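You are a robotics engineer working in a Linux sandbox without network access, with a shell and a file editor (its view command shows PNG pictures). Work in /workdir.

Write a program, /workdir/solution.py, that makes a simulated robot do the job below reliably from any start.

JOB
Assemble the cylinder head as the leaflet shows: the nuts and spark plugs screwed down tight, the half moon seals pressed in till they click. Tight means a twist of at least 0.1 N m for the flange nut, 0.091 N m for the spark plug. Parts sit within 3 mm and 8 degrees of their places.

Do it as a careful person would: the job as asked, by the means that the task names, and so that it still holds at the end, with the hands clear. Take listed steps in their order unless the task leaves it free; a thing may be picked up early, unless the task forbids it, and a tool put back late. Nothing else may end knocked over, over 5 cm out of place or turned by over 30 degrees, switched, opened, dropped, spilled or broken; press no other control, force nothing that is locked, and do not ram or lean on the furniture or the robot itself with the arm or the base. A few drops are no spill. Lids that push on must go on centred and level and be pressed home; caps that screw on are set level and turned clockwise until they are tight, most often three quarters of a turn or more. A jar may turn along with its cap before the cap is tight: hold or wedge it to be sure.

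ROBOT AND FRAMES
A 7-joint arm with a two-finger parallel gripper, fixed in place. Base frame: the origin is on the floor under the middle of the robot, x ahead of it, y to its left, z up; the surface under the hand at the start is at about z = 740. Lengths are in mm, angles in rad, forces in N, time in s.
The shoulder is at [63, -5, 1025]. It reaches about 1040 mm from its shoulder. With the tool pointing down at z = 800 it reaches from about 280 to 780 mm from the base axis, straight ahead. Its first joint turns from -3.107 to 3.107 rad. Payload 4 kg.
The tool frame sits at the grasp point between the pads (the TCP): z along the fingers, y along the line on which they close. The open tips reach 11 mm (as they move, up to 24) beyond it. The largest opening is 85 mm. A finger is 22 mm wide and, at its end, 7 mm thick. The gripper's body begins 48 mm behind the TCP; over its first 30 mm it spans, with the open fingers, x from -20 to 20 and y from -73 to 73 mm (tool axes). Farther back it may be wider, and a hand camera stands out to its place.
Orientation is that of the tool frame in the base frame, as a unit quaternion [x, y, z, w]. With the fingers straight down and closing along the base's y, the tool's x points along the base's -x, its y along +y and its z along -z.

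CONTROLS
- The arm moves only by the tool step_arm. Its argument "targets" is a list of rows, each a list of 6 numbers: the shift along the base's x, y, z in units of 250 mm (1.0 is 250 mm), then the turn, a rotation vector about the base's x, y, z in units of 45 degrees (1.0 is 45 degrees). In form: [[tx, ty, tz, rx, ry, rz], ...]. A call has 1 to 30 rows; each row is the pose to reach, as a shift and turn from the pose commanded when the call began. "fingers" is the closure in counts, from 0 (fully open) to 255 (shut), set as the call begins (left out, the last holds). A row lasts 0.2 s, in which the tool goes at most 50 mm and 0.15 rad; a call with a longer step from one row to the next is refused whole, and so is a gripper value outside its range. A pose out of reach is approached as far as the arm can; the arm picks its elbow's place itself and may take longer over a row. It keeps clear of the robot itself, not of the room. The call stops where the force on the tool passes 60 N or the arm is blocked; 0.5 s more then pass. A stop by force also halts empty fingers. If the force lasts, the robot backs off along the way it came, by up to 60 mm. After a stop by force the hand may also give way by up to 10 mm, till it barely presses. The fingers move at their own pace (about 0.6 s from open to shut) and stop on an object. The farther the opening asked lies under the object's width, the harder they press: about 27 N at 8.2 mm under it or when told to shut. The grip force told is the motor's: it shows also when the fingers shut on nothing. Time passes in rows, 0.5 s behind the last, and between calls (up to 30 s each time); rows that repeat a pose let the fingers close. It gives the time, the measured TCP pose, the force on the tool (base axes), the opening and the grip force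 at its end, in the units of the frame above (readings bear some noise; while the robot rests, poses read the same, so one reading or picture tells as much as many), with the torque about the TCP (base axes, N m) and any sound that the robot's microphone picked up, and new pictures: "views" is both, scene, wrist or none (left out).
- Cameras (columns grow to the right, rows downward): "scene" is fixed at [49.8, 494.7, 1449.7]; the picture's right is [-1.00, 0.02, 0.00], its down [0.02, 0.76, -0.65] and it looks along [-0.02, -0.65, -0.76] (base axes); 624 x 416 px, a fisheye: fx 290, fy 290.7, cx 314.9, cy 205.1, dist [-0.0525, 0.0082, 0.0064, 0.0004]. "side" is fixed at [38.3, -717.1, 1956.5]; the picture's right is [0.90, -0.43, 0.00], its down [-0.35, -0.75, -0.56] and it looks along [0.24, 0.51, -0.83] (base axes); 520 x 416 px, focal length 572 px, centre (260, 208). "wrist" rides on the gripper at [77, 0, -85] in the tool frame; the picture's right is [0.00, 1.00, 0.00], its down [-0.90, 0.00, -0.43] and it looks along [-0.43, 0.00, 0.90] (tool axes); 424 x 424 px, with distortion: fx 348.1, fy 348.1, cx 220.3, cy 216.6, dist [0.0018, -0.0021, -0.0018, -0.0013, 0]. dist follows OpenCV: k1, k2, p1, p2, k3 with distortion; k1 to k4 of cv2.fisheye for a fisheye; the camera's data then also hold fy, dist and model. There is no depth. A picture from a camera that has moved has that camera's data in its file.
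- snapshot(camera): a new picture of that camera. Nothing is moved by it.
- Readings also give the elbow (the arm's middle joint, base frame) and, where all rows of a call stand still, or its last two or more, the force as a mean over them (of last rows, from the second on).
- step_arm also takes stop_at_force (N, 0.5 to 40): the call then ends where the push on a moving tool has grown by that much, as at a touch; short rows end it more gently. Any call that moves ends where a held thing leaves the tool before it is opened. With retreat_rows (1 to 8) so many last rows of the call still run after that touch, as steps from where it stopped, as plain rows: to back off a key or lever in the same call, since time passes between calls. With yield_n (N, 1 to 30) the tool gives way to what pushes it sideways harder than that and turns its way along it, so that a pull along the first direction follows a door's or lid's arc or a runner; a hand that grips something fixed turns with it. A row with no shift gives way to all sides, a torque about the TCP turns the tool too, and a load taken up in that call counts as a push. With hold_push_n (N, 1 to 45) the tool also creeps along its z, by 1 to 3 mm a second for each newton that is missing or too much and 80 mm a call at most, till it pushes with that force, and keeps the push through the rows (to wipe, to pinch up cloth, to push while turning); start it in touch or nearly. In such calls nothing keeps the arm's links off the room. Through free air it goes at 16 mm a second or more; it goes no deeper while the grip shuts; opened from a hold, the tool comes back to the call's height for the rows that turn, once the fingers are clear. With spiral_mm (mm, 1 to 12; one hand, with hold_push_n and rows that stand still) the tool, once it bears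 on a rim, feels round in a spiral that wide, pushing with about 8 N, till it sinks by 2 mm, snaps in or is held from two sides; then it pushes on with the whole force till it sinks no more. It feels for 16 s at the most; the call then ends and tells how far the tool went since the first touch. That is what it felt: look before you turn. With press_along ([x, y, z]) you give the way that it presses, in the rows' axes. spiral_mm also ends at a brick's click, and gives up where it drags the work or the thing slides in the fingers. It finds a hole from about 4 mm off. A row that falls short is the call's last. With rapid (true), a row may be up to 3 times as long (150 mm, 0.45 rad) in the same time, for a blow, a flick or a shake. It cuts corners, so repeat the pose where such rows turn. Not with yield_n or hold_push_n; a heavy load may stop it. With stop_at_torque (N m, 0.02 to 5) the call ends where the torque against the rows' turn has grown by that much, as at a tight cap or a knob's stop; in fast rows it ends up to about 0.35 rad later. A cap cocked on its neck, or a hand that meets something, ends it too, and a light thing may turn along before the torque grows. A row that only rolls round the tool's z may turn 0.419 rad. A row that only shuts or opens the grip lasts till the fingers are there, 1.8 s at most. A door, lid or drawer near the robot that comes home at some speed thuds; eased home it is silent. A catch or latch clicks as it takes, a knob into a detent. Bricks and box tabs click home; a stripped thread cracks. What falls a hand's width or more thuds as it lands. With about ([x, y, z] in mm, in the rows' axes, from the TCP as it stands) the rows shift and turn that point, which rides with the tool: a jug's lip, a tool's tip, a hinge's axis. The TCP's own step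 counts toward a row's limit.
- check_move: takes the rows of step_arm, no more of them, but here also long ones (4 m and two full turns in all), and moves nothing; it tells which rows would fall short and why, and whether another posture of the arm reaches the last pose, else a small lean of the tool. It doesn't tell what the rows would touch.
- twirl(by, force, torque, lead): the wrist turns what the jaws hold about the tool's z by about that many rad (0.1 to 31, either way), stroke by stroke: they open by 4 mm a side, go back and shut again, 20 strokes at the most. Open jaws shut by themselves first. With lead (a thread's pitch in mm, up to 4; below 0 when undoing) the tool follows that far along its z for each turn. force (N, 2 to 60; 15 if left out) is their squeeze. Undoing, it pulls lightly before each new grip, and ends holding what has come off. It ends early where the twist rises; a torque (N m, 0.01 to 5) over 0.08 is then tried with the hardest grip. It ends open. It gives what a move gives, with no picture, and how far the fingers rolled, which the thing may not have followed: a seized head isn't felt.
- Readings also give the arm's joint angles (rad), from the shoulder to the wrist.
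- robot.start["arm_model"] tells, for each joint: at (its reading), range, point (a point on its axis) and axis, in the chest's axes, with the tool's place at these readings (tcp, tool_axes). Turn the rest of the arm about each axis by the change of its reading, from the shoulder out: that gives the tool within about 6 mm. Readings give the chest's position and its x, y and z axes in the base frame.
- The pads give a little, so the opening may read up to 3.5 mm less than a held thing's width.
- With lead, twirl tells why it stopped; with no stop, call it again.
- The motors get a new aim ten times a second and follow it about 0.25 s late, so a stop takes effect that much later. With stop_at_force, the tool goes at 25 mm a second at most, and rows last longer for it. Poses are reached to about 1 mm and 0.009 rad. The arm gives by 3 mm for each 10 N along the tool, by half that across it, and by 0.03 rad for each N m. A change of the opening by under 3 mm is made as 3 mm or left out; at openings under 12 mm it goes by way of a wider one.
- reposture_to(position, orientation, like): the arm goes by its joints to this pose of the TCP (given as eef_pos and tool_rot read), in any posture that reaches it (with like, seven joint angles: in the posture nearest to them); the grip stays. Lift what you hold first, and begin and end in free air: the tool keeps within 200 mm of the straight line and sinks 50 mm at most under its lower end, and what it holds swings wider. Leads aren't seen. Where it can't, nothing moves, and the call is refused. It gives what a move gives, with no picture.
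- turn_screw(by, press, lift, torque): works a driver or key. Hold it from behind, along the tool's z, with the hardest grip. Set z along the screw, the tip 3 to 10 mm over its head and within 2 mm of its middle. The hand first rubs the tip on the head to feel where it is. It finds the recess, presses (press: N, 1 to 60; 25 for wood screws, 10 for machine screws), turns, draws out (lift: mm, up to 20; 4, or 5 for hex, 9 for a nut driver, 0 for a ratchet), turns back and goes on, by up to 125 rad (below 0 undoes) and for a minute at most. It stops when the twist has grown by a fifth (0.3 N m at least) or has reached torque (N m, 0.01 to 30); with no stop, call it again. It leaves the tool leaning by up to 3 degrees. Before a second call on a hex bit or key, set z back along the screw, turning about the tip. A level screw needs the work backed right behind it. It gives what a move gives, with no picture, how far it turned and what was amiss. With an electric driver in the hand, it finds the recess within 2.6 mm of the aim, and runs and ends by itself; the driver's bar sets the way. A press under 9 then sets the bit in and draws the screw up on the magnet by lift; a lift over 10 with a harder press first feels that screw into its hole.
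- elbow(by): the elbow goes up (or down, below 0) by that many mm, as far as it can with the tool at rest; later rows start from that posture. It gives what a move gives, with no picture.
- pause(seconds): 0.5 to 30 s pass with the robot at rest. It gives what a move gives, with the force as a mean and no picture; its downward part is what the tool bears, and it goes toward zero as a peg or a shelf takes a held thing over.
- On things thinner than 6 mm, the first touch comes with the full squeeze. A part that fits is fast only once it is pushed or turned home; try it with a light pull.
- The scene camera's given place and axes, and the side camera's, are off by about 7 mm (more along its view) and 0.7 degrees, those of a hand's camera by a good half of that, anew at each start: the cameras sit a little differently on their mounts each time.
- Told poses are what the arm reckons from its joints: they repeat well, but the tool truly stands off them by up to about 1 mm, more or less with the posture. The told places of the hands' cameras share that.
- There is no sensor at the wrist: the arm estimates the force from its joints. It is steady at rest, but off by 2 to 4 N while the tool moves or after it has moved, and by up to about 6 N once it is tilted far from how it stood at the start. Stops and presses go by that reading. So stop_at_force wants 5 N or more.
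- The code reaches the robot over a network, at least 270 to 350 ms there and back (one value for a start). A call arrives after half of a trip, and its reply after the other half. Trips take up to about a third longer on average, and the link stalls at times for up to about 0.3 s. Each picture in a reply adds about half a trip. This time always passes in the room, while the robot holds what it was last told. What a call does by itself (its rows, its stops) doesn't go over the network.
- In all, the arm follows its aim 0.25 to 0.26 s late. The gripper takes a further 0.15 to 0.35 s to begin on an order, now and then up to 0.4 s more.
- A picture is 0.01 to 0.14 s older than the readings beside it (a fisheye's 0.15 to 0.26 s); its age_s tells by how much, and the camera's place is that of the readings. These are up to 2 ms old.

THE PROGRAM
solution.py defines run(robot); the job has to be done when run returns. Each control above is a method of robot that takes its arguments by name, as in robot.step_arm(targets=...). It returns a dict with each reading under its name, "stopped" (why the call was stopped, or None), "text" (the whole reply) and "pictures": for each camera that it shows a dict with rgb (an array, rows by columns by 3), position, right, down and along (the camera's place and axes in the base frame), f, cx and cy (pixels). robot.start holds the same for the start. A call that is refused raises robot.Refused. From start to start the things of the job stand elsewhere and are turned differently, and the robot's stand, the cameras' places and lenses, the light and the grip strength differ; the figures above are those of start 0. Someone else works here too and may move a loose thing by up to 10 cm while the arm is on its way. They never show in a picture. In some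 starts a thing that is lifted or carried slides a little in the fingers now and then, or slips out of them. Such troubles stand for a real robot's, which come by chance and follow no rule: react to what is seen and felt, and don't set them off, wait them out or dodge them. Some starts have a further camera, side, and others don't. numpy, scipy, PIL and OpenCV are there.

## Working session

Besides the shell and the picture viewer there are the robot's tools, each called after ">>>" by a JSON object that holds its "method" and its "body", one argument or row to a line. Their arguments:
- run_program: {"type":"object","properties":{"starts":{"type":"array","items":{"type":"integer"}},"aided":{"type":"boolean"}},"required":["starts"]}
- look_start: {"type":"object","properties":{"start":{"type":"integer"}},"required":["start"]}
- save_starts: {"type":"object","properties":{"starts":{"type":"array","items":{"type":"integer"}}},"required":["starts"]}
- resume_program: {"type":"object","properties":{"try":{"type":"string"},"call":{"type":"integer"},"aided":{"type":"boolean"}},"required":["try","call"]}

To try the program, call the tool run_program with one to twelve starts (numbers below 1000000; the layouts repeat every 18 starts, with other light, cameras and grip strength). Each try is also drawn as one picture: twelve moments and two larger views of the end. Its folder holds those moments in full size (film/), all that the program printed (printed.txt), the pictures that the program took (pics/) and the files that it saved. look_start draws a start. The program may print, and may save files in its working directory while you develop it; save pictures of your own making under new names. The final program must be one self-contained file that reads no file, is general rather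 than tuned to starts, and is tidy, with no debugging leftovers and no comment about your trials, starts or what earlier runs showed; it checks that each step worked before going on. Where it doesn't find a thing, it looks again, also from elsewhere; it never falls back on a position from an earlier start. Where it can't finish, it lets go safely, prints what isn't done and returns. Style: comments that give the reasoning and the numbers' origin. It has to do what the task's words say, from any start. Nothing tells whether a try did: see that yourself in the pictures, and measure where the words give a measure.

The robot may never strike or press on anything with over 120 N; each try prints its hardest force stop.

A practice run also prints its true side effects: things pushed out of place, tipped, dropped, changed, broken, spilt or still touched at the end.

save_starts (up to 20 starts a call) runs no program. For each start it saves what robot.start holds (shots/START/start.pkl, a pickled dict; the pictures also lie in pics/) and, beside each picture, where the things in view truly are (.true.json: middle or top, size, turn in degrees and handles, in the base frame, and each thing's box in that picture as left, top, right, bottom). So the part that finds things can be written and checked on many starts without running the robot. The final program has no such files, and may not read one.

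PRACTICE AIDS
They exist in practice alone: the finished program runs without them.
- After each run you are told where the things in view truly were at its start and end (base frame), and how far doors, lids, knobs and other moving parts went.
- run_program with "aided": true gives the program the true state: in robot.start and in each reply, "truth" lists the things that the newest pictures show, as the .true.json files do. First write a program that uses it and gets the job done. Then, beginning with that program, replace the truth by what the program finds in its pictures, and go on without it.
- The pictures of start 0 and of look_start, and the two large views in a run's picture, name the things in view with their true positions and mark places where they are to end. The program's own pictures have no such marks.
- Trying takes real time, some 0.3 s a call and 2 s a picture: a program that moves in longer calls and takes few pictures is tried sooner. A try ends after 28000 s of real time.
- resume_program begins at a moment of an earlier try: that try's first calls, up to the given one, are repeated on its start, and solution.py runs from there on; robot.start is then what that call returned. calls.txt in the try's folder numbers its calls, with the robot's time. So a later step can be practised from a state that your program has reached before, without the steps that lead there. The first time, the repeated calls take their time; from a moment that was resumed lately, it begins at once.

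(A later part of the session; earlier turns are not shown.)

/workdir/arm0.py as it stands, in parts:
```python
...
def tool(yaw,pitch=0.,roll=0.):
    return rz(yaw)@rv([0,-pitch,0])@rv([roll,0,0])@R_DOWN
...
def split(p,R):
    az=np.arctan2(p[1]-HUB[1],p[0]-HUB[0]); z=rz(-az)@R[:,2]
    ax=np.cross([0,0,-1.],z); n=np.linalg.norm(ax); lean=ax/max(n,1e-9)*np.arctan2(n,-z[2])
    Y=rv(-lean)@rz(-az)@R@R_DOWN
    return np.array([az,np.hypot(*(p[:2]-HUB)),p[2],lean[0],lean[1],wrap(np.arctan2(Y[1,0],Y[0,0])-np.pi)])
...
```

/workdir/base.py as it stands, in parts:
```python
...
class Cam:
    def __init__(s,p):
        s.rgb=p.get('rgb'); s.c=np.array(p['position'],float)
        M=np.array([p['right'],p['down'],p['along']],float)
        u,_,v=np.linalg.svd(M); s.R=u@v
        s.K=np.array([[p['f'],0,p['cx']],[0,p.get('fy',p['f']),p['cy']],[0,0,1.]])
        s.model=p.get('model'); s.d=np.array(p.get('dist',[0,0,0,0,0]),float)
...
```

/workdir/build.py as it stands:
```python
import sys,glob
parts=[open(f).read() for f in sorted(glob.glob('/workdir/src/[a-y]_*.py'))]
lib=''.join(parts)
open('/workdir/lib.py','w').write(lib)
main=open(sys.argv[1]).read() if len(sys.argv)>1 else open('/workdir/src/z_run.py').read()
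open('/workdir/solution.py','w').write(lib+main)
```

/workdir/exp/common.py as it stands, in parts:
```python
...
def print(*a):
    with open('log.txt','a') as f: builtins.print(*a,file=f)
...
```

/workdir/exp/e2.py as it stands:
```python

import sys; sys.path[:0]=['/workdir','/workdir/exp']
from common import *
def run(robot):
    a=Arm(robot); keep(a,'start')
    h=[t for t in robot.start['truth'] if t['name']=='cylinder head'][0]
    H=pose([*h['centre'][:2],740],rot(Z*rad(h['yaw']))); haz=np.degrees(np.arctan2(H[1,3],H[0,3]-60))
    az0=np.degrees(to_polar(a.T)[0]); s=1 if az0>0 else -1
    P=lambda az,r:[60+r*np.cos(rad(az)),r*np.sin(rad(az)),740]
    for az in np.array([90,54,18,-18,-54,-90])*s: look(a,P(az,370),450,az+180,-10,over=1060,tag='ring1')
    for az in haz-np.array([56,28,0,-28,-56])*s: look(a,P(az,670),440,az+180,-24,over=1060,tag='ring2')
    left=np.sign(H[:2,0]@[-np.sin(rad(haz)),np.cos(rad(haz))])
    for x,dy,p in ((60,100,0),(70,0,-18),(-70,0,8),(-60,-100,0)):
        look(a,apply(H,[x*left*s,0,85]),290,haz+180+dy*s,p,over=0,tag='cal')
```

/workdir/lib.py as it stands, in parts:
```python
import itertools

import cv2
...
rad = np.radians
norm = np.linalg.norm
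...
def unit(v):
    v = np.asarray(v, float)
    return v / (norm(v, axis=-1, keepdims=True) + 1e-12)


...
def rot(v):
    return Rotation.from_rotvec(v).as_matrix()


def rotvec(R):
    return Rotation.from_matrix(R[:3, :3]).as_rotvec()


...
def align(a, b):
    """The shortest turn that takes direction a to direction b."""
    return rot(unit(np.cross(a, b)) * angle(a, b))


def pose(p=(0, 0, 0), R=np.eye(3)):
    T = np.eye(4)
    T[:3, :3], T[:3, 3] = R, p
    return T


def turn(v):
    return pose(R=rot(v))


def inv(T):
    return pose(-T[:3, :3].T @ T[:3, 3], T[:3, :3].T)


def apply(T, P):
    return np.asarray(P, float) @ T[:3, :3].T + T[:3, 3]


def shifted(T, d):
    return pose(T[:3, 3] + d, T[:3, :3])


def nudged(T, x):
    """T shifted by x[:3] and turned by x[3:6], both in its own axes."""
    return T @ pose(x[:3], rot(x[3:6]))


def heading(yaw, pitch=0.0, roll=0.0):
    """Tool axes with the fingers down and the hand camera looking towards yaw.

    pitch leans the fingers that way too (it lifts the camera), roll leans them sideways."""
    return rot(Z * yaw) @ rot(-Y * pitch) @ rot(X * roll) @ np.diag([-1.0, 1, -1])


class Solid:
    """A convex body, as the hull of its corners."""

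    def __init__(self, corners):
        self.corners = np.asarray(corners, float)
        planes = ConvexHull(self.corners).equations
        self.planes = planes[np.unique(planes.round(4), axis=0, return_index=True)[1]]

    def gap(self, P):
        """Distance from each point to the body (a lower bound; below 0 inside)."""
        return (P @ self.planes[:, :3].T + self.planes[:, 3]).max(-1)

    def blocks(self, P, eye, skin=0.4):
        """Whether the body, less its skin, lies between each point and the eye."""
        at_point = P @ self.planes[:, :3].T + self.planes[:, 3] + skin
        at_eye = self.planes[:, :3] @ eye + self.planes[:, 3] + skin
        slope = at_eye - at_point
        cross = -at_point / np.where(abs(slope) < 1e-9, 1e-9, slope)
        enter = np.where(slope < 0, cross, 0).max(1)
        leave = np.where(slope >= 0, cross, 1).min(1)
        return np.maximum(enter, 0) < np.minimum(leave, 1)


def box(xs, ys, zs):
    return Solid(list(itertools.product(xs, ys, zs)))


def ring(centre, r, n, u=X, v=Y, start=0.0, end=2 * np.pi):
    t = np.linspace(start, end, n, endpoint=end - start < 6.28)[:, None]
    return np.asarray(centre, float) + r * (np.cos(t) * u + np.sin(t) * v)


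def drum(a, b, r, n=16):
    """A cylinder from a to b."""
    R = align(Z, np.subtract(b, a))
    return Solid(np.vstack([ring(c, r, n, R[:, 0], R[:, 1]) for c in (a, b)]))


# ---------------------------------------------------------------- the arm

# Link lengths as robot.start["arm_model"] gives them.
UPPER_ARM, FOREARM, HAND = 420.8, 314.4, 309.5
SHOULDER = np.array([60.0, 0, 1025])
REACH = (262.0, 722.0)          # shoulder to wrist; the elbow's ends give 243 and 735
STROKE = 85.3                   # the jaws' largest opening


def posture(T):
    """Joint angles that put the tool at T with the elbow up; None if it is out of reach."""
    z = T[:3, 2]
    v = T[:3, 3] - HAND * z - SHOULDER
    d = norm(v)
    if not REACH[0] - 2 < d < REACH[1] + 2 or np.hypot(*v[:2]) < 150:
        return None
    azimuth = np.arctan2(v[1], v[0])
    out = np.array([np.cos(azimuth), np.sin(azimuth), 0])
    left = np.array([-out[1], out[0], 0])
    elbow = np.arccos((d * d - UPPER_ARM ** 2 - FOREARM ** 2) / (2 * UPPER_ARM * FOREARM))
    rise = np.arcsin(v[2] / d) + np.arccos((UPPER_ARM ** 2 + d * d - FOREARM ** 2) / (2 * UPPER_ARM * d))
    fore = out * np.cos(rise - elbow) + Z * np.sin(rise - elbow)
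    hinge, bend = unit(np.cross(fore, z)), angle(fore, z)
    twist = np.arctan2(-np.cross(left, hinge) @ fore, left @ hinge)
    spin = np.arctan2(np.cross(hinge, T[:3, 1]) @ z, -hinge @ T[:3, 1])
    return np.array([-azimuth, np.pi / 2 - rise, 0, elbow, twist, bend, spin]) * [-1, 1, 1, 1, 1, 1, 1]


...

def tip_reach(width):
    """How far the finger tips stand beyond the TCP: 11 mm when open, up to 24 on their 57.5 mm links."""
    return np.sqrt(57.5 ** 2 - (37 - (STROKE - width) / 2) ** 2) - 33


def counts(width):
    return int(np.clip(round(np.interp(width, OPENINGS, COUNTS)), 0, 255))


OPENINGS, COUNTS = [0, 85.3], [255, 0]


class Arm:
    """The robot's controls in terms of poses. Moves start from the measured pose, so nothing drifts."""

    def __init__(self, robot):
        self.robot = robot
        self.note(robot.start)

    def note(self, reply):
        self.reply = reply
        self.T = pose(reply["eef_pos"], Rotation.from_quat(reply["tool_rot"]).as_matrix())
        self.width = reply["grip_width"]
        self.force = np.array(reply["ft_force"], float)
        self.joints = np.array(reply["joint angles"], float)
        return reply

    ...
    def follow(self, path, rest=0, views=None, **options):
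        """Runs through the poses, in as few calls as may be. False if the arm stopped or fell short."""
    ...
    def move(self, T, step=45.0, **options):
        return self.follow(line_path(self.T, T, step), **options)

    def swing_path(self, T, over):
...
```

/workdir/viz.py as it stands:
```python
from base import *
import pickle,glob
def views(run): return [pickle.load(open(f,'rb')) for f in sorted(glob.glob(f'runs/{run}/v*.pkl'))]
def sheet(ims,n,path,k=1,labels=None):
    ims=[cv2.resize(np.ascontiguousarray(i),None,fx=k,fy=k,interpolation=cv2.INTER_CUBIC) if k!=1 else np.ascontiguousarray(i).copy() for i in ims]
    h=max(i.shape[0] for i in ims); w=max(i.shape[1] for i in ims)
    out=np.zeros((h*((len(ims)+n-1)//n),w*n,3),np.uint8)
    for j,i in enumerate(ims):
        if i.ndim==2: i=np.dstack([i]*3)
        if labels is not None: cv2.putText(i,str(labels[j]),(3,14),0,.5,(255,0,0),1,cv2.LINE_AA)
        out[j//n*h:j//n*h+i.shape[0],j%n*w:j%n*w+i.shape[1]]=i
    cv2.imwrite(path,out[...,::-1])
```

View /workdir/tmp/a.png

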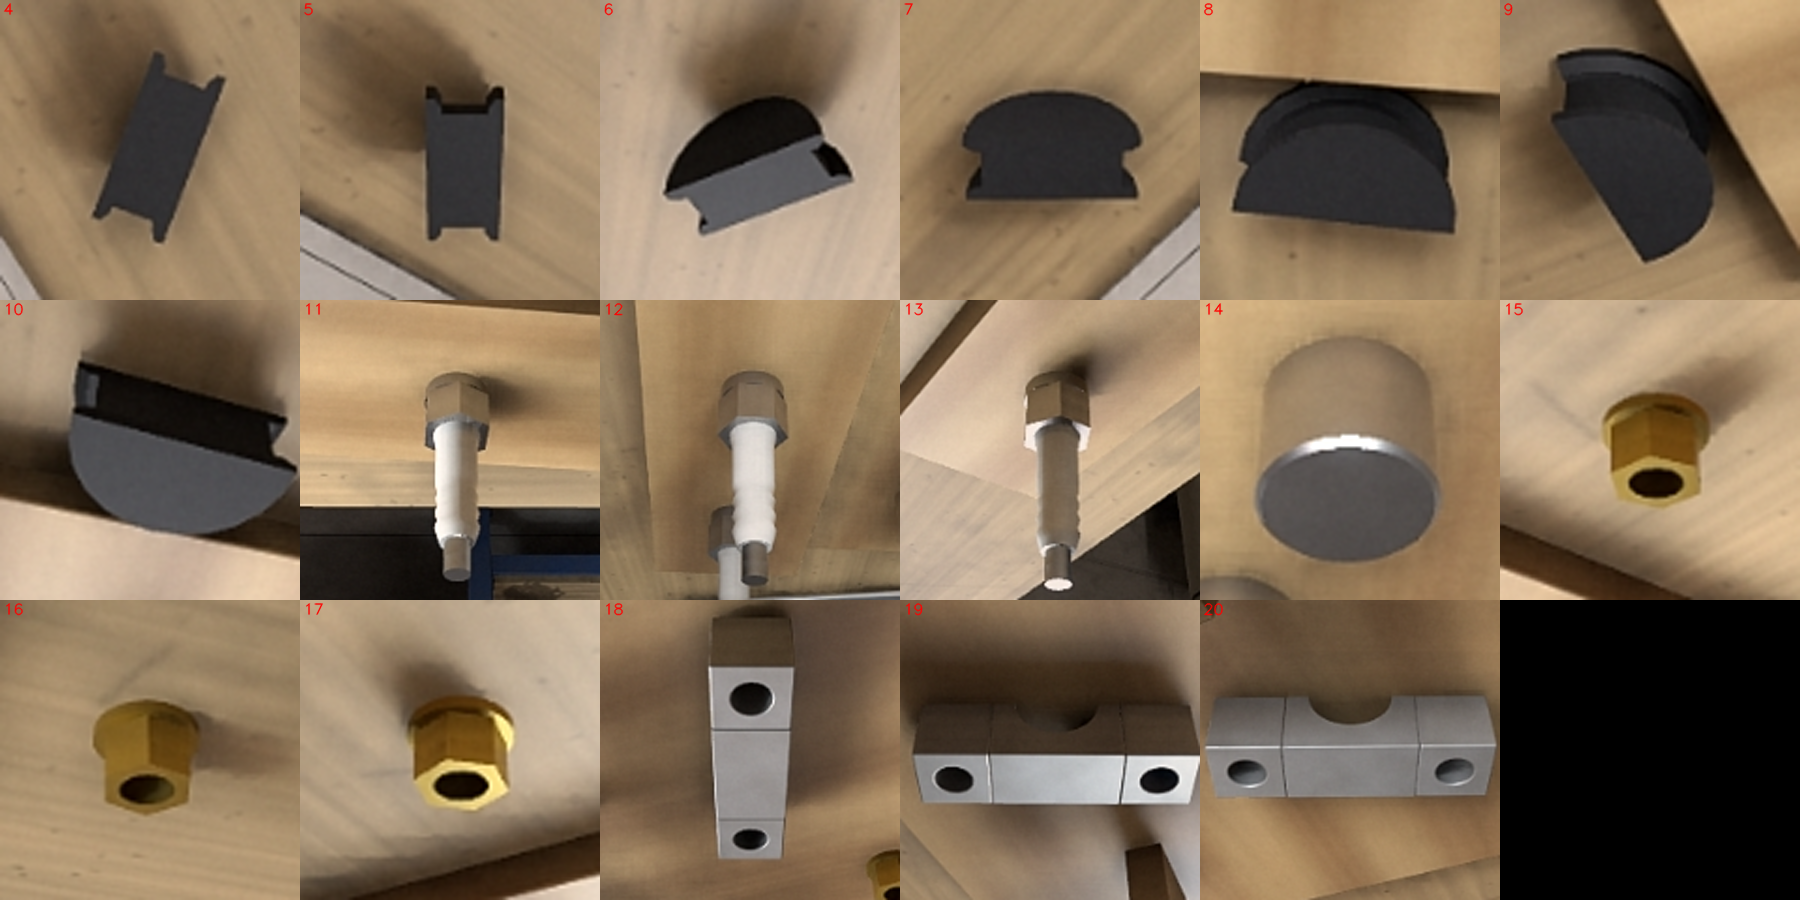

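```bash
cd /workdir && python - <<'E'
s=open('src/a_geom.py').read()
i=s.index('class Solid:')
s=s[:i]+'''def box(xs, ys, zs):
    return np.array(list(itertools.product(xs, ys, zs)), float)


def ring(centre, r, n, u=X, v=Y, start=0.0, end=2 * np.pi):
    t = np.linspace(start, end, n, endpoint=end - start < 6.28)[:, None]
    return np.asarray(centre, float) + r * (np.cos(t) * u + np.sin(t) * v)


def drum(a, b, r, n=12):
    """The corners of an n-sided cylinder from a to b."""
    R = align(Z, np.subtract(b, a))
    return np.vstack([ring(c, r, n, R[:, 0], R[:, 1]) for c in (a, b)])


class Body:
    """A solid made of convex pieces, each given by its corners."""

    def __init__(self, pieces):
        self.pieces = pieces
        planes, points = [], []
        for corners in pieces:
            hull = ConvexHull(corners)
            faces = hull.equations
            planes.append(faces[np.unique(faces.round(3), axis=0, return_index=True)[1]])
            # Points along the creases stand for the piece when two bodies are tested for contact.
            for i, k in zip(*np.nonzero(hull.neighbors > np.arange(len(faces))[:, None])):
                if faces[i, :3] @ faces[hull.neighbors[i, k], :3] < 0.99:
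                    a, b = corners[np.delete(hull.simplices[i], k)]
                    points.append(np.linspace(a, b, 2 + int(np.sqrt(norm(b - a)) * 0.7)))
        self.planes = np.vstack(planes)
        self.firsts = np.cumsum([0] + [len(p) for p in planes[:-1]])
        self.points = np.unique(np.vstack(points).round(2), axis=0)
        self.radius = norm(self.points, axis=1).max()

    def gap(self, P):
        """Distance from each point to the body (a lower bound; below 0 inside)."""
        return np.maximum.reduceat(self.planes[:, :3] @ P.T + self.planes[:, 3:], self.firsts).min(0)

    def hides(self, P, eye, skin=0.4):
        """Whether the body, less its skin, lies between each point and the eye."""
        at_point = self.planes[:, :3] @ P.T + self.planes[:, 3:] + skin
        slope = self.planes[:, :3] @ (eye - P).T
        cross = -at_point / np.where(abs(slope) < 1e-9, 1e-9, slope)
        enter = np.maximum.reduceat(np.where(slope < 0, cross, 0), self.firsts)
        leave = np.minimum.reduceat(np.where(slope >= 0, cross, 1), self.firsts)
        return (np.maximum(enter, 0) < np.minimum(leave, 1)).any(0)


'''
s=s.replace("import itertools\n","import functools\nimport itertools\n")
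open('src/a_geom.py','w').write(s)
E
cat > src/b_models.py <<'E'
# ---------------------------------------------------------------- the things
# All sizes were measured with the hand camera. Edges are rows of a point and a direction.

def line(a, b, step=2.0):
    a, b = np.array(a, float), np.array(b, float)
    n = max(1, round(norm(b - a) / step))
    return np.c_[a + (b - a) * (np.arange(n)[:, None] + 0.5) / n, np.tile(unit(b - a), (n, 1))]


def chain(corners, step=2.0, closed=False):
    corners = list(corners) + list(corners[:1]) * closed
    return np.vstack([line(a, b, step) for a, b in zip(corners, corners[1:])])


def arc(centre, r, step=2.0, u=X, v=Y, start=0.0, end=2 * np.pi):
    n = max(3, round(r * (end - start) / step))
    t = start + (end - start) * (np.arange(n)[:, None] + 0.5) / n
    return np.c_[centre + r * (np.cos(t) * u + np.sin(t) * v), np.cos(t) * v - np.sin(t) * u]


def frame(xs, ys, z, step):
    return chain(box(xs, ys, [z])[[0, 1, 3, 2]], step, closed=True)


def hexagon(flats, low, high, step):
    """The body and the edges of a hex whose flats face the y axis."""
    bottom, top = (ring(Z * z, flats / np.sqrt(3), 6) for z in (low, high))
    return np.vstack([bottom, top]), np.vstack([chain(top, step, True), *(line(a, b, step) for a, b in zip(bottom, top))])


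class Shape:
    """A kind of thing: its body, its sharp edges, and its round stretches (a, b, r), whose outline moves with the eye."""

    def __init__(self, name, pieces, edges, rounds=(), step=2.0):
        self.name, self.body, self.sharp = name, Body(pieces), np.vstack(edges)
        self.axes = np.vstack([np.zeros((0, 7))] + [
            np.insert(line(a, b, step), 6, r, axis=1) for a, b, r in rounds])

    def edges(self, eye):
        """The edges that the shape does not itself hide from the eye (all in its own frame)."""
        centre, along, r = self.axes[:, :3], self.axes[:, 3:6], self.axes[:, 6:]
        side = unit(np.cross(along, eye - centre)) * r
        E = np.vstack([self.sharp, np.c_[centre + side, along], np.c_[centre - side, along]])
        return E[~self.body.hides(E[:, :3], eye)]


SIDES = (-1, 1)
# The head's frame lies on the bench below the middle of the camshaft, x along it, the plugs' shelf on -y.
RIM, FLOOR, SHELF, BOSS_TOP, STUD_TOP = 99.0, 74.0, 45.7, 66.3, 125.5
BORES = [(x, 0.0) for x in (-103.2, -46.8, 46.8, 103.2)]
TOWERS = [(-75.0, 0.0), (75.0, 0.0)]
STUDS = [(x, y) for x, _ in TOWERS for y in (-25.0, 25.0)]
NOTCHES = [(-151.0, 0.0), (151.0, 0.0)]
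BOSSES = [(-60.0, -85.9), (60.0, -85.9)]


def head_shape():
    pieces = [box((-158, 158), (-103.5, 56.5), (0, SHELF)), box((-155, 155), (-52.6, 52.6), (0, FLOOR))]
    edges = [chain([(-158, -53, SHELF), (-158, -103.5, SHELF), (158, -103.5, SHELF), (158, -53, SHELF)], 7),
             frame((-4, 4), (-31.7, 31.7), FLOOR, 4)]
    for s in SIDES:
        pieces += [box((-155, 155), (s * 46.2, s * 52.6), (FLOOR, RIM)),
                   box((s * 146.8, s * 155), (-52, 52), (FLOOR, RIM - 14.2)),
                   box((s * 66, s * 84), (-34, 34), (FLOOR, RIM - 10.3))]
        for x, y in ((155.1, 52.6), (146.8, 46.2)):
            edges += [chain([(-x, s * 14.2, RIM), (-x, s * y, RIM), (x, s * y, RIM), (x, s * 14.2, RIM)], 7),
                      arc((s * x, 0, RIM), 14.2, 5, Y, -Z, 0, np.pi)]
        edges += [arc((s * x, 0, RIM), 10.3, 5, Y, -Z, 0, np.pi) for x in (66, 84)]
        for k in SIDES:
            pieces += [box((s * 146.8, s * 155), (k * 14.2, k * 52), (FLOOR, RIM)),
                       box((s * 66, s * 84), (k * 10.3, k * 34), (FLOOR, RIM))]
            edges.append(frame((s * 66, s * 84), (k * 10.3, k * 34), RIM, 4.5))
    pieces += [drum((*p, RIM), (*p, STUD_TOP), 4, 6) for p in STUDS]
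    pieces += [drum((*p, SHELF), (*p, BOSS_TOP), 14.1, 8) for p in BOSSES]
    edges += [arc((*p, FLOOR), 14.5, 3.5) for p in BORES] + [arc((*p, STUD_TOP), 3.6, 3) for p in STUDS]
    edges += [arc((*p, BOSS_TOP), r, 3.5) for p in BOSSES for r in (6.1, 14.1)]
    return Shape("cylinder head", pieces, edges, [((*p, RIM), (*p, STUD_TOP), 3.8) for p in STUDS], 5)


# Each part's frame lies at the middle of its bounds, with z up as it is fitted.
def tappet_shape():
    edges = [arc(Z * 12, 13.1, 2.5), arc(Z * 11, 14, 2.5), arc(Z * -12, 14, 5), arc(Z * -12, 12, 2.5)]
    return Shape("tappet", [drum(Z * -12, Z * 11.6, 14, 16)], edges, [(Z * -12, Z * 11, 14)], 5)


def camshaft_shape():
    # Stretches along it from the gear outwards: shaft, lobe (on its base circle), journal, lobe, end.
    stretches = [(3, 41, 9), (41, 53, 13), (53, 63, 9), (63, 87, 10), (87, 97, 9), (97, 109, 13), (109, 120, 9)]
    pieces = [drum(X * -3, X * 3, 28.5), drum(X * -120, X * 120, 9.5, 8)]
    edges, rounds = [], []
    for s in SIDES:
        edges += [arc(X * s * 3, 27.5, 4, Y, Z), arc(X * s * 120, 9, 3, Y, Z)]
        for a, b, r in stretches:
            if r > 9:
                edges += [arc(X * s * x, r, 3, Y, Z, 0.4, np.pi - 0.4) for x in (a, b)]
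            if r > 10:
                pieces.append(drum(X * s * a, X * s * b, 1, 8) * [1, 18, 13])
            else:
                rounds.append((X * s * a, X * s * b, r))
    return Shape("camshaft", pieces, edges, rounds, 4)


def cap_shape():
    pieces, edges = [box((-9, 9), (-11, 11), (1.3, 9))], [frame((-9, 9), (-34, 34), 9, 2.5)]
    for s in SIDES:
        pieces.append(box((-9, 9), (s * 10.3, s * 34), (-9, 9)))
        edges += [frame((-9, 9), (s * 10.3, s * 34), -9, 2.5), arc((s * 9, 0, -9), 10.3, 2, Y, Z, 0, np.pi)]
        edges += [arc((0, s * 25, k * 9), 4.5, 1.5) for k in SIDES]
        edges += [line((k * 9, s * 34, -9), (k * 9, s * 34, 9), 2.5) for k in SIDES]
    return Shape("bearing cap", pieces, edges)


def nut_shape():
    hex_body, hex_edges = hexagon(13, -3.5, 5.5, 1.5)
    edges = [hex_edges, arc(Z * -5.5, 8.5, 1.5), arc(Z * -3.5, 8.5, 2.5)] + [arc(Z * s * 5.5, 4.2, 1) for s in SIDES]
    return Shape("flange nut", [hex_body, drum(Z * -5.5, Z * -3.5, 8.5)], edges)


def seal_shape():
    def half(xs, r):
        return np.vstack([ring((x, 0, 8.7), r, 9, Y, -Z, 0, np.pi) for x in xs])

    pieces, edges = [half((-4.4, 4.4), 14.2)], []
    for s in SIDES:
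        pieces.append(half((s * 4.4, s * 7.5), 17.4))
        outline = [(7.5, -17.4), (7.5, 17.4), (4.4, 17.4), (4.4, 14.2), (-4.4, 14.2), (-4.4, 17.4), (-7.5, 17.4)]
        edges += [chain([(s * x, s * y, 8.7) for x, y in outline], 1.5),
                  arc((s * 7.5, 0, 8.7), 17.4, 1.5, Y, -Z, 0, np.pi),
                  arc((s * 4.4, 0, 8.7), 17.4, 3, Y, -Z, 0, np.pi)]
    return Shape("half moon seal", pieces, edges)


def plug_shape():
    hex_body, hex_edges = hexagon(16, -16, -6, 2)
    rounds = [(Z * 27, Z * 34.5, 3), (Z * -6, Z * 25, 5.3), (Z * -34.5, Z * -21.5, 6)]
    pieces = [hex_body, drum(Z * -21.5, Z * -16, 8.3, 8)] + [drum(*r, 8) for r in rounds]
    edges = [hex_edges, arc(Z * 34.5, 3, 1.5), arc(Z * 27, 3, 1.5), arc(Z * -6, 5.3), arc(Z * -21.5, 8.3, 3),
             arc(Z * -34.5, 6, 3)]
    return Shape("spark plug", pieces, edges, rounds)


HEAD, TAPPET, CAMSHAFT, CAP = head_shape(), tappet_shape(), camshaft_shape(), cap_shape()
NUT, SEAL, PLUG = nut_shape(), seal_shape(), plug_shape()

STROKE = 85.3                   # the jaws' largest opening


def tip_reach(width):
    """How far the finger tips stand beyond the TCP: 11 mm when open, up to 24 on their 57.5 mm links."""
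    return np.sqrt(57.5 ** 2 - (37 - (STROKE - width) / 2) ** 2) - 33


@functools.lru_cache(maxsize=None)
def fingers(width):
    """The pads and their linkage in the tool frame, at an opening in whole mm."""
    tip, h = tip_reach(width), width / 2
    pieces = []
    for s in SIDES:
        pieces += [box((-11, 11), (s * h, s * (h + 7.5)), (tip - 38, tip)),
                   np.vstack([box((-8, 8), (s * (h + 7), s * (h + 9)), [tip - 17]),
                              box((-14, 14), (s * (h + 7), s * (h + 31)), [tip - 40])]),
                   np.vstack([box((-20, 20), (s * h, s * (h + 31)), [tip - 40]),
                              box((-20, 20), (0, s * max(h + 31, 64)), (-62, -95))])]
    return Body(pieces)


# The gripper's body, the hand camera, a box opposite it, the arm's own camera and its wrist.
PALM = Body([drum(Z * -48, Z * -75, 1, 8) * [22, 42, 1], drum(Z * -70, Z * -310, 47, 8),
             box((30, 103), (-23, 23), (-125, -76)), box((-53, -30), (-25, 25), (-130, -75)),
             box((30, 90), (-47, 47), (-175, -145))])


E
cat > src/c_vision.py <<'E'
# ---------------------------------------------------------------- seeing

def told_pose(picture):
    u, _, v = np.linalg.svd(np.array([picture["right"], picture["down"], picture["along"]]).T)
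    return pose(picture["position"], u @ v)


class Mount:
    """Where the hand camera sits on the tool: as told, and as the calibration has it."""

    def __init__(self, tool, picture):
        self.told = self.T = inv(tool) @ told_pose(picture)


class View:
    """A picture from the hand camera."""

    def __init__(self, picture, tool, width, mount):
        self.rgb, self.mount, self.fingers = picture["rgb"], mount, fingers(min(85, round(width)))
        # The picture's axes are told with more digits than the tool's.
        self.tool = pose(tool[:3, 3], told_pose(picture)[:3, :3] @ mount.told[:3, :3].T)
        self.focal = np.array([picture["f"], picture.get("fy", picture["f"])])
        self.centre = np.array([picture["cx"], picture["cy"]])
        self.dist = np.array(picture.get("dist", np.zeros(5)), float)
        self.size = np.array(self.rgb.shape[1::-1])
        # In logarithms a contrast is the same in light and in shade; 25 counts keep the grain in the dark down.
        self.image = np.log(cv2.GaussianBlur(self.rgb.astype(np.float32), (0, 0), 0.6) + 25)

    @property
    def T(self):
        return self.tool @ self.mount.T

    def pixels(self, p):
        """Where points in the camera's own frame show."""
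        x, y = np.moveaxis(np.clip(p[..., :2] / np.maximum(p[..., 2:], 1), -2, 2), -1, 0)
        k1, k2, p1, p2, k3 = self.dist
        r2 = x * x + y * y
        gain = 1 + r2 * (k1 + r2 * (k2 + r2 * k3))
        return np.stack([x * gain + 2 * p1 * x * y + p2 * (r2 + 2 * x * x),
                         y * gain + 2 * p2 * x * y + p1 * (r2 + 2 * y * y)], -1) * self.focal + self.centre

    def project(self, P):
        return self.pixels(apply(inv(self.T), P))

    def ground(self, uv, z):
        """The point at height z that shows at each pixel."""
        K = np.array([[self.focal[0], 0, self.centre[0]], [0, self.focal[1], self.centre[1]], [0, 0, 1]])
        flat = cv2.undistortPoints(np.asarray(uv, float).reshape(-1, 1, 2), K, self.dist)[:, 0]
        rays = np.c_[flat, np.ones(len(flat))] @ self.T[:3, :3].T
        return (self.T[:3, 3] + rays * (z - self.T[2, 3]) / np.minimum(rays[:, 2:], -0.05)).reshape(*np.shape(uv)[:-1], 3)

    def shows(self, P, blockers=(), margin=4):
        """Whether each point lies in the picture, and not behind the fingers or a blocker (body, pose)."""
        uv = self.project(P)
        seen = (uv > margin).all(1) & (uv < self.size - 1 - margin).all(1)
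        for body, T in [(self.fingers, self.tool), *blockers]:
            if seen.any():
                back = inv(T)
                seen[seen] = ~body.hides(apply(back, P[seen]), apply(back, self.T[:3, 3]),
                                         -1.0 if body is self.fingers else 0.8)
        return seen

    def outline(self, shape, T, blockers=(), tweak=np.zeros(6)):
        """The visible edges of a shape at T: points in the camera's frame, their pixels, their normals there."""
        local = inv(nudged(self.T, tweak)) @ T
        E = shape.edges(inv(local)[:3, 3])
        E = E[self.shows(apply(T, E[:, :3]), blockers)]
        p = apply(local, E[:, :3])
        uv = self.pixels(p)
        along = (self.pixels(p + E[:, 3:] @ local[:3, :3].T * 0.1) - uv) * p[:, 2:] / self.focal * 10
        keep = norm(along, axis=1) > 0.25       # an edge seen end-on has no direction
        return p[keep], uv[keep], unit(along[keep]) @ [[0, 1], [-1, 0]]

    def edge_near(self, uv, normals, reach):
        """The offset along each normal to the likeliest edge within reach (px), and that edge's contrast."""
        s = np.arange(-reach - 1, reach + 1.01, 0.5)
        spots = (uv[:, None, None] + s[:, None, None] * normals[:, None, None]
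                 + np.array([[-1], [0], [1]]) * (normals @ [[0, 1], [-1, 0]])[:, None, None])
        spots = spots.reshape(len(uv), -1, 2).astype(np.float32)
        profile = cv2.remap(self.image, spots, None, cv2.INTER_CUBIC, borderMode=cv2.BORDER_REPLICATE)
        profile = profile.reshape(len(uv), len(s), 3, 3).mean(2)
        slope, s = norm(profile[:, 2:] - profile[:, :-2], axis=2), s[1:-1]
        peaks = (slope[:, 1:-1] >= slope[:, 2:]) & (slope[:, 1:-1] > slope[:, :-2])
        merit = peaks * np.sqrt(slope[:, 1:-1]) * np.exp(-(s[1:-1] / reach) ** 2)
        i, rows = merit.argmax(1) + 1, np.arange(len(uv))
        a, b, c = slope[rows, i - 1], slope[rows, i], slope[rows, i + 1]
        offset = s[i] + np.clip(0.25 * (a - c) / np.minimum(a - 2 * b + c, -1e-6), -0.5, 0.5)
        return offset, peaks.any(1) * b * b / (b * b + FAINT ** 2)


FAINT = 0.07                    # an edge of this slope (per px, in log colour) counts half; wood grain has less
VIEW_SPREAD = [0.25] * 3 + [0.0007] * 3     # how far the camera stands off the arm's reckoning from pose to pose
MOUNT_SPREAD = [4.0] * 3 + [0.008] * 3      # the task's figures for the told mount
FREE = [30, 30, 30, 0.5, 0.5, 0.5]
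LEVEL = [30, 30, 30, 0.002, 0.002, 0.5]
STANDING = [30, 30, 0.3, 0.0005, 0.0005, 0.5]


class Fit:
    """A shape's pose T, moved until its edges lie on the pictures' edges.

    spread is the doubt about the given pose (shift, then turn, in the given axes); reach lists the search
    widths in px, round by round. With calibrate the camera's mount is solved for as well.
    match is the share of the visible edges that were found, seen their number."""

    def __init__(self, shape, T, views, spread, reach=(5, 3, 2, 2), blockers=(), axes=np.eye(3), calibrate=False):
        self.shape, self.T = shape, T
        mount = views[0].mount
        prior = np.concatenate([spread, MOUNT_SPREAD if calibrate else [1e-6] * 6, VIEW_SPREAD * len(views)]) ** -2.0
        x = np.zeros(len(prior))
        if calibrate:
            off = inv(mount.told) @ mount.T
            x[6:12] = *off[:3, 3], *rotvec(off)
        for width in reach:
            J, d, contrast = self.measure(views, x, width, blockers, axes)
            step = np.zeros(len(x))
            for _ in range(4):      # reweighting, so that foreign edges lose their say
                weight = contrast / (1 + ((d - J @ step) / max(width / 4, 0.45)) ** 2) / max(width / 4, 0.6) ** 2
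                step = np.linalg.solve((J.T * weight) @ J + np.diag(prior), (J.T * weight) @ d - prior * x)
            x += step
            self.T = pose(self.T[:3, 3] + axes @ step[:3], rot(axes @ step[3:6]) @ self.T[:3, :3])
            if calibrate:
                mount.T = nudged(mount.told, x[6:12])
        hits = contrast * np.exp(-((d - J @ step) / 0.9) ** 2)
        self.seen, self.match = len(hits), hits.sum() / max(len(hits), 1)

    def measure(self, views, x, width, blockers, axes):
        """Each edge point's offset from its edge in the picture, and how the unknowns move it."""
        rows = [np.zeros((0, len(x) + 2))]
        for i, view in enumerate(views):
            own = slice(12 + 6 * i, 18 + 6 * i)
            p, uv, normals = view.outline(self.shape, self.T, blockers, x[own])
            if len(p):
                g = normals * view.focal / p[:, 2:]
                g = np.c_[g, -(g * p[:, :2]).sum(1) / p[:, 2]]
                lever = p - apply(inv(view.T), self.T[:3, 3])
                R = view.T[:3, :3].T @ axes
                J = np.zeros((len(p), len(x)))
                J[:, :6] = np.c_[g @ R, np.cross(lever, g) @ R]
                J[:, 6:12] = J[:, own] = -np.c_[g, np.cross(p, g)]
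                rows.append(np.column_stack([J, *view.edge_near(uv, normals, width)]))
        rows = np.vstack(rows)
        return rows[:, :-2], rows[:, -2], rows[:, -1]


E
python - <<'E'
s=open('/workdir/src/d_arm.py').read()
s=s.replace('STROKE = 85.3                   # the jaws\' largest opening\n','')
i=s.index('def tip_reach'); j=s.index('class Arm:')
s=s[:i]+'''def counts(width):
    """The closure to ask for an opening; the jaws are linear."""
    return int(np.clip(round(255 * (1 - width / STROKE)), 0, 255))


'''+s[j:]
s=s.replace("np.array([-azimuth, np.pi / 2 - rise, 0, elbow, twist, bend, spin]) * [-1, 1, 1, 1, 1, 1, 1]","np.array([azimuth, np.pi / 2 - rise, 0, elbow, twist, bend, spin])")
open('/workdir/src/d_arm.py','w').write(s)
E
cat > dev.py <<'E'
import pickle,glob,time
from lib import *
from viz import sheet,views as raw
np.set_printoptions(precision=2,suppress=True,linewidth=200)
def runname(s): return f'006_start{s}' if s<9 else f'007_start{s}'
def toolof(v): return pose(v['eef_pos'],Rotation.from_quat(v['tool_rot']).as_matrix())
def load(run):
    R=[v for v in raw(run) if v.get('pictures')]
    m=Mount(toolof(R[0]),R[0]['pictures']['wrist'])
    return R,[View(v['pictures']['wrist'],toolof(v),v['grip_width'],m) for v in R]
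def truths(s):
    out={}
    for f in glob.glob(f'/workdir/shots/{s}/pics/*.true.json'):
        import json; j=json.load(open(f))
        for t in (j if isinstance(j,list) else j['things']): out[(t['name'],tuple(t['centre']))]=t
    return list(out.values())
def headpose(t): return pose([*t['centre'][:2],740],rot(Z*rad(t['yaw'])))@pose([0,23.5,0])
def draw(view,things,z=2,crop=None,at=None,blockers=()):
    im=view.rgb; o=np.zeros(2)
    if crop:
        c=np.clip(view.project(things[0][1][:3,3] if at is None else at).astype(int),crop,424-crop); im=im[c[1]-crop:c[1]+crop,c[0]-crop:c[0]+crop]; o=c-crop
    im=cv2.resize(im,None,fx=z,fy=z,interpolation=cv2.INTER_CUBIC)
    for k,(sh,T) in enumerate(things):
        for u in view.outline(sh,T,blockers)[1]-o: cv2.circle(im,tuple(np.round(((u+.5)*z-.5)*16).astype(int)),13,[(255,0,0),(0,255,0),(0,128,255)][k%3],-1,cv2.LINE_AA,4)
    return im
def show(T): return np.r_[T[:3,3],np.degrees(Rotation.from_matrix(T[:3,:3]).as_euler('xyz'))]
E
python build.py exp/e2.py; cat > t1.py <<'E'
from dev import *
for s in range(18):
    R,V=load(runname(s)); t=[t for t in R[0]['truth'] if t['name']=='cylinder head'][0]
    T=headpose(t); t0=time.time()
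    f=Fit(HEAD,T,V[12:16],STANDING,(10,7,5,3,2,2,2),calibrate=True); m=inv(V[0].mount.told)@V[0].mount.T
    one=[Fit(HEAD,f.T,[v],STANDING) for v in V[12:16]]
    print(s,show(inv(T)@f.T)[[0,1,2,5]],m[:3,3],rotvec(m)*1e3,f.seen,round(f.match,2),round(time.time()-t0,2),np.abs([(o.T-f.T)[:2,3] for o in one]).max().round(2))
E
python t1.py
```

```text
0 [ 0.7   0.92 -0.05 -0.35] [-1.17  1.07 -0.55] [ 2.18  7.77 -1.14] 2411 0.78 0.28 0.49
1 [-0.71  0.82  0.07 -0.46] [2.15 2.51 3.96] [ 6.72 10.79 -4.33] 2220 0.68 0.27 0.31
2 [ 0.54 -0.4  -0.08 -0.11] [-2.6   0.88 -5.47] [ 0.85 -3.21 -1.73] 2224 0.77 0.26 0.16
3 [ 0.41  0.71 -0.08  0.5 ] [ 0.68 -3.26  0.6 ] [ 4.64 -3.82  1.48] 2340 0.67 0.28 0.23
4 [-0.25  0.44 -0.09 -0.29] [-0.05  4.1   0.67] [-3.5   1.92  3.02] 2217 0.65 0.27 0.42
5 [ 0.26  0.61 -0.06 -0.19] [-5.75  1.65  5.18] [  0.4   4.8 -12.1] 2303 0.76 0.28 0.25
6 [-0.18  0.19 -0.18 -0.07] [-5.43 -0.1  -1.83] [ 2.59  3.54 -6.21] 2356 0.66 0.28 0.58
7 [ 0.58  0.34 -0.03 -0.51] [2.94 1.55 4.46] [ 3.69 -7.41  1.42] 2208 0.77 0.28 0.12
8 [ 0.11  0.89 -0.04  0.11] [ 1.69  1.94 -3.04] [ -8.08   2.2  -10.08] 2328 0.65 0.38 0.13
9 [-0.54  0.39 -0.07  0.43] [-3.5   2.06 -0.21] [3.67 5.28 6.61] 2340 0.61 0.27 0.17
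10 [-0.12  0.55 -0.09  0.34] [0.88 2.19 3.21] [ 2.13  2.18 -5.71] 2351 0.69 0.27 0.29
11 [-0.09  0.95 -0.06  0.09] [ 1.14 -1.76 -5.75] [ 2.34 -1.66 -3.47] 2371 0.62 0.28 0.18
12 [-0.52  0.44 -0.02  0.44] [2.68 0.76 5.37] [ 4.92  0.84 -1.43] 2305 0.73 0.26 0.14
13 [-0.86 -0.24 -0.12 -0.03] [ 4.36  2.51 -1.12] [ 1.23 -2.25 -0.36] 2358 0.75 0.27 0.28
14 [-0.06  1.31 -0.05  0.53] [-1.19 -0.6  -0.26] [-2.89 -0.45  0.86] 2355 0.72 0.26 0.14
15 [-0.28  0.34 -0.08 -0.33] [-0.26 -4.04 -3.  ] [5.34 8.85 0.87] 2379 0.76 0.27 0.21
16 [-0.34  0.61 -0.07  0.1 ] [ 1.34 -1.9   0.56] [1.29 0.67 7.86] 2378 0.72 0.27 0.24
17 [-0.65  0.37  0.01  0.14] [0.   4.06 3.68] [2.02 2.71 2.33] 2253 0.76 0.27 0.23
```

```bash
cd /workdir && cat > exp/common.py <<'E'
import pickle,builtins,os
from lib import *
np.set_printoptions(precision=2,suppress=True,linewidth=200)
def print(*a):
    with open('log.txt','a') as f: builtins.print(*a,file=f)
def show(T): return np.r_[T[:3,3],np.degrees(Rotation.from_matrix(T[:3,:3]).as_euler('xyz'))]
NAMES={'bucket tappet':TAPPET,'cam bearing cap':CAP,'camshaft':CAMSHAFT,'flange nut':NUT,'half moon seal':SEAL,'spark plug':PLUG}
class Rig:
    def __init__(s,robot,state=None):
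        s.robot=robot; s.a=Arm(robot); s.n=0
        if state: s.mount,s.H,s.truth=pickle.load(open(f'/workdir/tmp/{state}.pkl','rb'))
        else:
            s.truth=robot.start['truth']; s.mount=Mount(s.a.T,robot.start['pictures']['wrist']); s.keep('start')
            t=[t for t in s.truth if t['name']=='cylinder head'][0]
            s.H=pose([*t['centre'][:2],740],rot(Z*rad(t['yaw'])))@pose([0,23.5,0])
    def save(s,name): pickle.dump((s.mount,s.H,s.truth),open(f'/workdir/tmp/{name}.pkl','wb'))
    def keep(s,tag):
        s.n+=1; pickle.dump(dict(s.a.reply,tag=tag),open(f'v{s.n:03d}.pkl','wb'))
    def log(s,tag):
        r=s.a.reply; extra=[l for l in r['text'].split('\n') if l.split(':')[0] not in r or l.startswith('stopped')]
        print(f"{tag:10s} t={r['clock']:.1f}",apply(inv(s.H),s.a.T[:3,3]+tip_reach(s.a.width)*s.a.T[:3,2]),'F',s.a.force@s.H[:3,:3],'Tz',r['ft_torque'][2],'w',s.a.width,r['gripper_force'],*extra)
    def view(s,tag=''):
        a=s.a
        if 'wrist' not in (a.reply.get('pictures') or {}): a.follow([a.T],views='wrist')
        s.keep(tag); return View(a.reply['pictures']['wrist'],a.T,a.width,s.mount)
    def lookpose(s,target,dist,yaw,pitch):
        R=heading(yaw,pitch); C=s.mount.told; return pose(np.asarray(target,float)-dist*R@C[:3,2]-R@C[:3,3],R)
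    def go(s,T,over=930,**k):
        ok=s.a.follow(s.a.swing_path(T,over),rest=1,**k)
        if not ok: s.log('go failed')
    def look(s,target,dist,yaw,pitch,over=930,tag=''):
        s.go(s.lookpose(target,dist,yaw,pitch),over,views='wrist'); return s.view(tag)
    def az(s,p): return np.arctan2(p[1],p[0]-60)
    def calibrate(s):
        H=s.H; haz=s.az(H[:3,3]); left=np.sign(H[:2,0]@[-np.sin(haz),np.cos(haz)])
        V=[s.look(apply(H,[x*left,-20,85]),290,haz+np.pi+rad(dy),rad(p),0,'cal') for x,dy,p in ((60,100,0),(70,0,-18),(-70,0,8),(-60,-100,0))]
        s.H=Fit(HEAD,H,V,STANDING,(10,7,5,3,2,2,2),calibrate=True).T; print('head',show(s.H))
    def parts(s,shape):
        return [pose(t['centre'],rot(Z*rad(t['yaw']))) for t in s.truth if NAMES.get(t['name']) is shape and t['tilt']<3]
    def inspect(s,shape,T,dist=190):
        az=s.az(T[:3,3]); V=[s.look(T[:3,3],dist,az+np.pi+d,0,900 if d<0 else 0,shape.name) for d in (-.8,.8)]
        f=Fit(shape,T,V,LEVEL); print(shape.name,show(f.T),show(inv(T)@f.T),f.seen,round(f.match,2)); return f.T
    def grip(s,w,tag=None,**k):
        s.a.note(s.robot.step_arm(targets=[[0]*6],fingers=counts(w),**k))
        if tag: s.log(tag)
    def tool(s,tip,yaw,w,pitch=0):
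        R=heading(yaw,pitch); return pose(np.asarray(tip,float)-tip_reach(w)*R[:,2],R)
    def easy(s,tip,yaws,w): return min((s.tool(tip,y,w) for y in yaws),key=strain)
    def exact(s,T):
        s.a.move(T,rest=1)
        for _ in range(2):
            if norm(s.a.T[:3,3]-T[:3,3])>.25: s.a.move(T,rest=1)
    def down(s,d,force=6,step=3,tag='down',**k):
        s.a.move(shifted(s.a.T,-Z*d),step,stop_at_force=force,**k); s.log(tag)
    def up(s,d,**k): s.a.move(shifted(s.a.T,Z*d),**k)
def yawof(T): return np.arctan2(T[1,0],T[0,0])
E
cat > exp/e3.py <<'E'

import sys; sys.path[:0]=['/workdir','/workdir/exp']
from common import *
def run(robot):
    r=Rig(robot); a=r.a; r.calibrate(); r.save('s9'); H=r.H; hy=yawof(H)
    for i,(P,b) in enumerate(zip(r.parts(TAPPET),BORES)):
        P=r.inspect(TAPPET,P); tip=apply(P,[0,0,3])
        G=r.easy(tip,[hy,hy+np.pi],28); r.go(shifted(G,Z*40),880,fingers=counts(40)); r.log('above')
        if i!=1:
            G2=G@turn(Z*np.pi/2*(1 if a.joints[6]<0 else -1)); a.move(shifted(G2,Z*40)); r.exact(G2); r.grip(0,'grip1'); p=a.T[:3,3]; r.grip(36,'open')
            r.up(14); a.move(shifted(G,Z*14)); G=shifted(G,G2[:3,1]*(G2[:3,1]@(p-G[:3,3])))
        r.exact(G); r.grip(0,'grip2'); G=a.T; r.up(40,rest=1,views='wrist'); r.log('lift'); v=r.view('held')
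        g=inv(G)@pose([*G[:2,3],P[2,3]]); f=Fit(TAPPET,v.tool@g,[v],[3,3,3,.01,.01,.01]); print(' inhand',show(g)[:3],show(inv(v.tool)@f.T)[:3],round(f.match,2))
        D=r.easy(apply(H,[*b,FLOOR+15]),[hy,hy+np.pi],28)
        r.go(shifted(D,Z*55),930); a.move(shifted(D,Z*15),rest=1,views='wrist'); v=r.view('hover'); r.log('hover')
        f=Fit(TAPPET,v.tool@g,[v],[3,3,3,.01,.01,.01]); print(' inhand',show(inv(v.tool)@f.T)[:3],round(f.match,2))
        h=Fit(HEAD,H,[v],STANDING,blockers=[(TAPPET.body,v.tool@g)]); print(' head',show(inv(H)@h.T),h.seen,round(h.match,2))
        D=shifted(D,apply(h.T,[*b,0])-apply(H,[*b,0]))
        if i==3: D=shifted(D,H[:3,0]*1.5)
        r.exact(shifted(D,Z*3)); r.log('aim'); r.down(16)
        if a.reply['stopped'] and a.T[2,3]>D[2,3]-4:
            a.note(robot.step_arm(targets=[[0]*6]*3,hold_push_n=10,spiral_mm=3)); r.log('spiral')
        r.view('in'); r.grip(36,'release'); r.up(25,rest=1,views='wrist'); v=r.view('done')
        f=Fit(TAPPET,h.T@pose([*b,72]),[v],[.3,.3,10,.01,.01,.01],(8,5,3,2),blockers=[(HEAD.body,h.T)]); print(' seated',show(inv(h.T)@f.T)[:3],round(f.match,2))
        if i==0: r.grip(0); r.down(30,tag='probe'); r.up(30)
        r.up(60,fingers=0)
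E
python build.py exp/e3.py
```

```text
(no output)
```

>>> {"method": "run_program", "body": {
  "starts": [9],
  "aided": true
}}

```text
start 9: the program ran to its end; ended at 205 s after 107 calls; force stops 0; side effects: none; picture: runs/008_start9/film.png
truly, at the start (base frame, mm): cylinder head middle [443.0, 21.0, 803.0], turned -88.0 degrees; bucket tappet middle [407.0, 336.0, 761.0], turned 93.0 degrees; bucket tappet middle [417.0, 293.0, 761.0], turned -91.0 degrees; bucket tappet middle [486.0, 348.0, 761.0], turned -102.0 degrees; bucket tappet middle [482.0, 292.0, 761.0], turned -91.0 degrees; camshaft middle [450.0, -235.0, 781.0], turned 0.0 degrees; cam bearing cap middle [307.0, 45.0, 749.0], turned -53.0 degrees; cam bearing cap middle [570.0, -457.0, 749.0], turned -142.0 degrees; flange nut middle [426.0, -311.0, 754.0], turned 111.0 degrees; flange nut middle [356.0, -176.0, 745.0], turned -174.0 degrees; flange nut middle [502.0, -450.0, 745.0], turned -123.0 degrees; flange nut middle [280.0, -259.0, 745.0], turned -137.0 degrees; spark plug middle [343.0, 364.0, 782.0], turned -91.0 degrees; spark plug middle [342.0, 294.0, 782.0], turned -91.0 degrees; half moon seal middle [561.0, 108.0, 749.0], turned -144.0 degrees; half moon seal middle [376.0, 229.0, 749.0], turned 134.0 degrees
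truly, at the end (base frame, mm): cylinder head middle [443.0, 21.0, 803.0], turned -88.0 degrees; bucket tappet middle [462.0, 124.0, 813.0], turned 93.0 degrees; bucket tappet middle [465.0, 68.0, 813.0], turned -91.0 degrees; bucket tappet middle [469.0, -25.0, 813.0], turned 78.0 degrees; bucket tappet middle [471.0, -81.0, 813.0], turned 89.0 degrees; camshaft middle [450.0, -235.0, 781.0], turned 0.0 degrees; cam bearing cap middle [307.0, 45.0, 749.0], turned -53.0 degrees; cam bearing cap middle [570.0, -457.0, 749.0], turned -142.0 degrees; flange nut middle [426.0, -311.0, 754.0], turned 111.0 degrees; flange nut middle [356.0, -176.0, 745.0], turned -174.0 degrees; flange nut middle [502.0, -450.0, 745.0], turned -123.0 degrees; flange nut middle [280.0, -259.0, 745.0], turned -137.0 degrees; spark plug middle [343.0, 364.0, 782.0], turned -91.0 degrees; spark plug middle [342.0, 294.0, 782.0], turned -91.0 degrees; half moon seal middle [561.0, 108.0, 749.0], turned -144.0 degrees; half moon seal middle [376.0, 229.0, 749.0], turned 134.0 degrees
```

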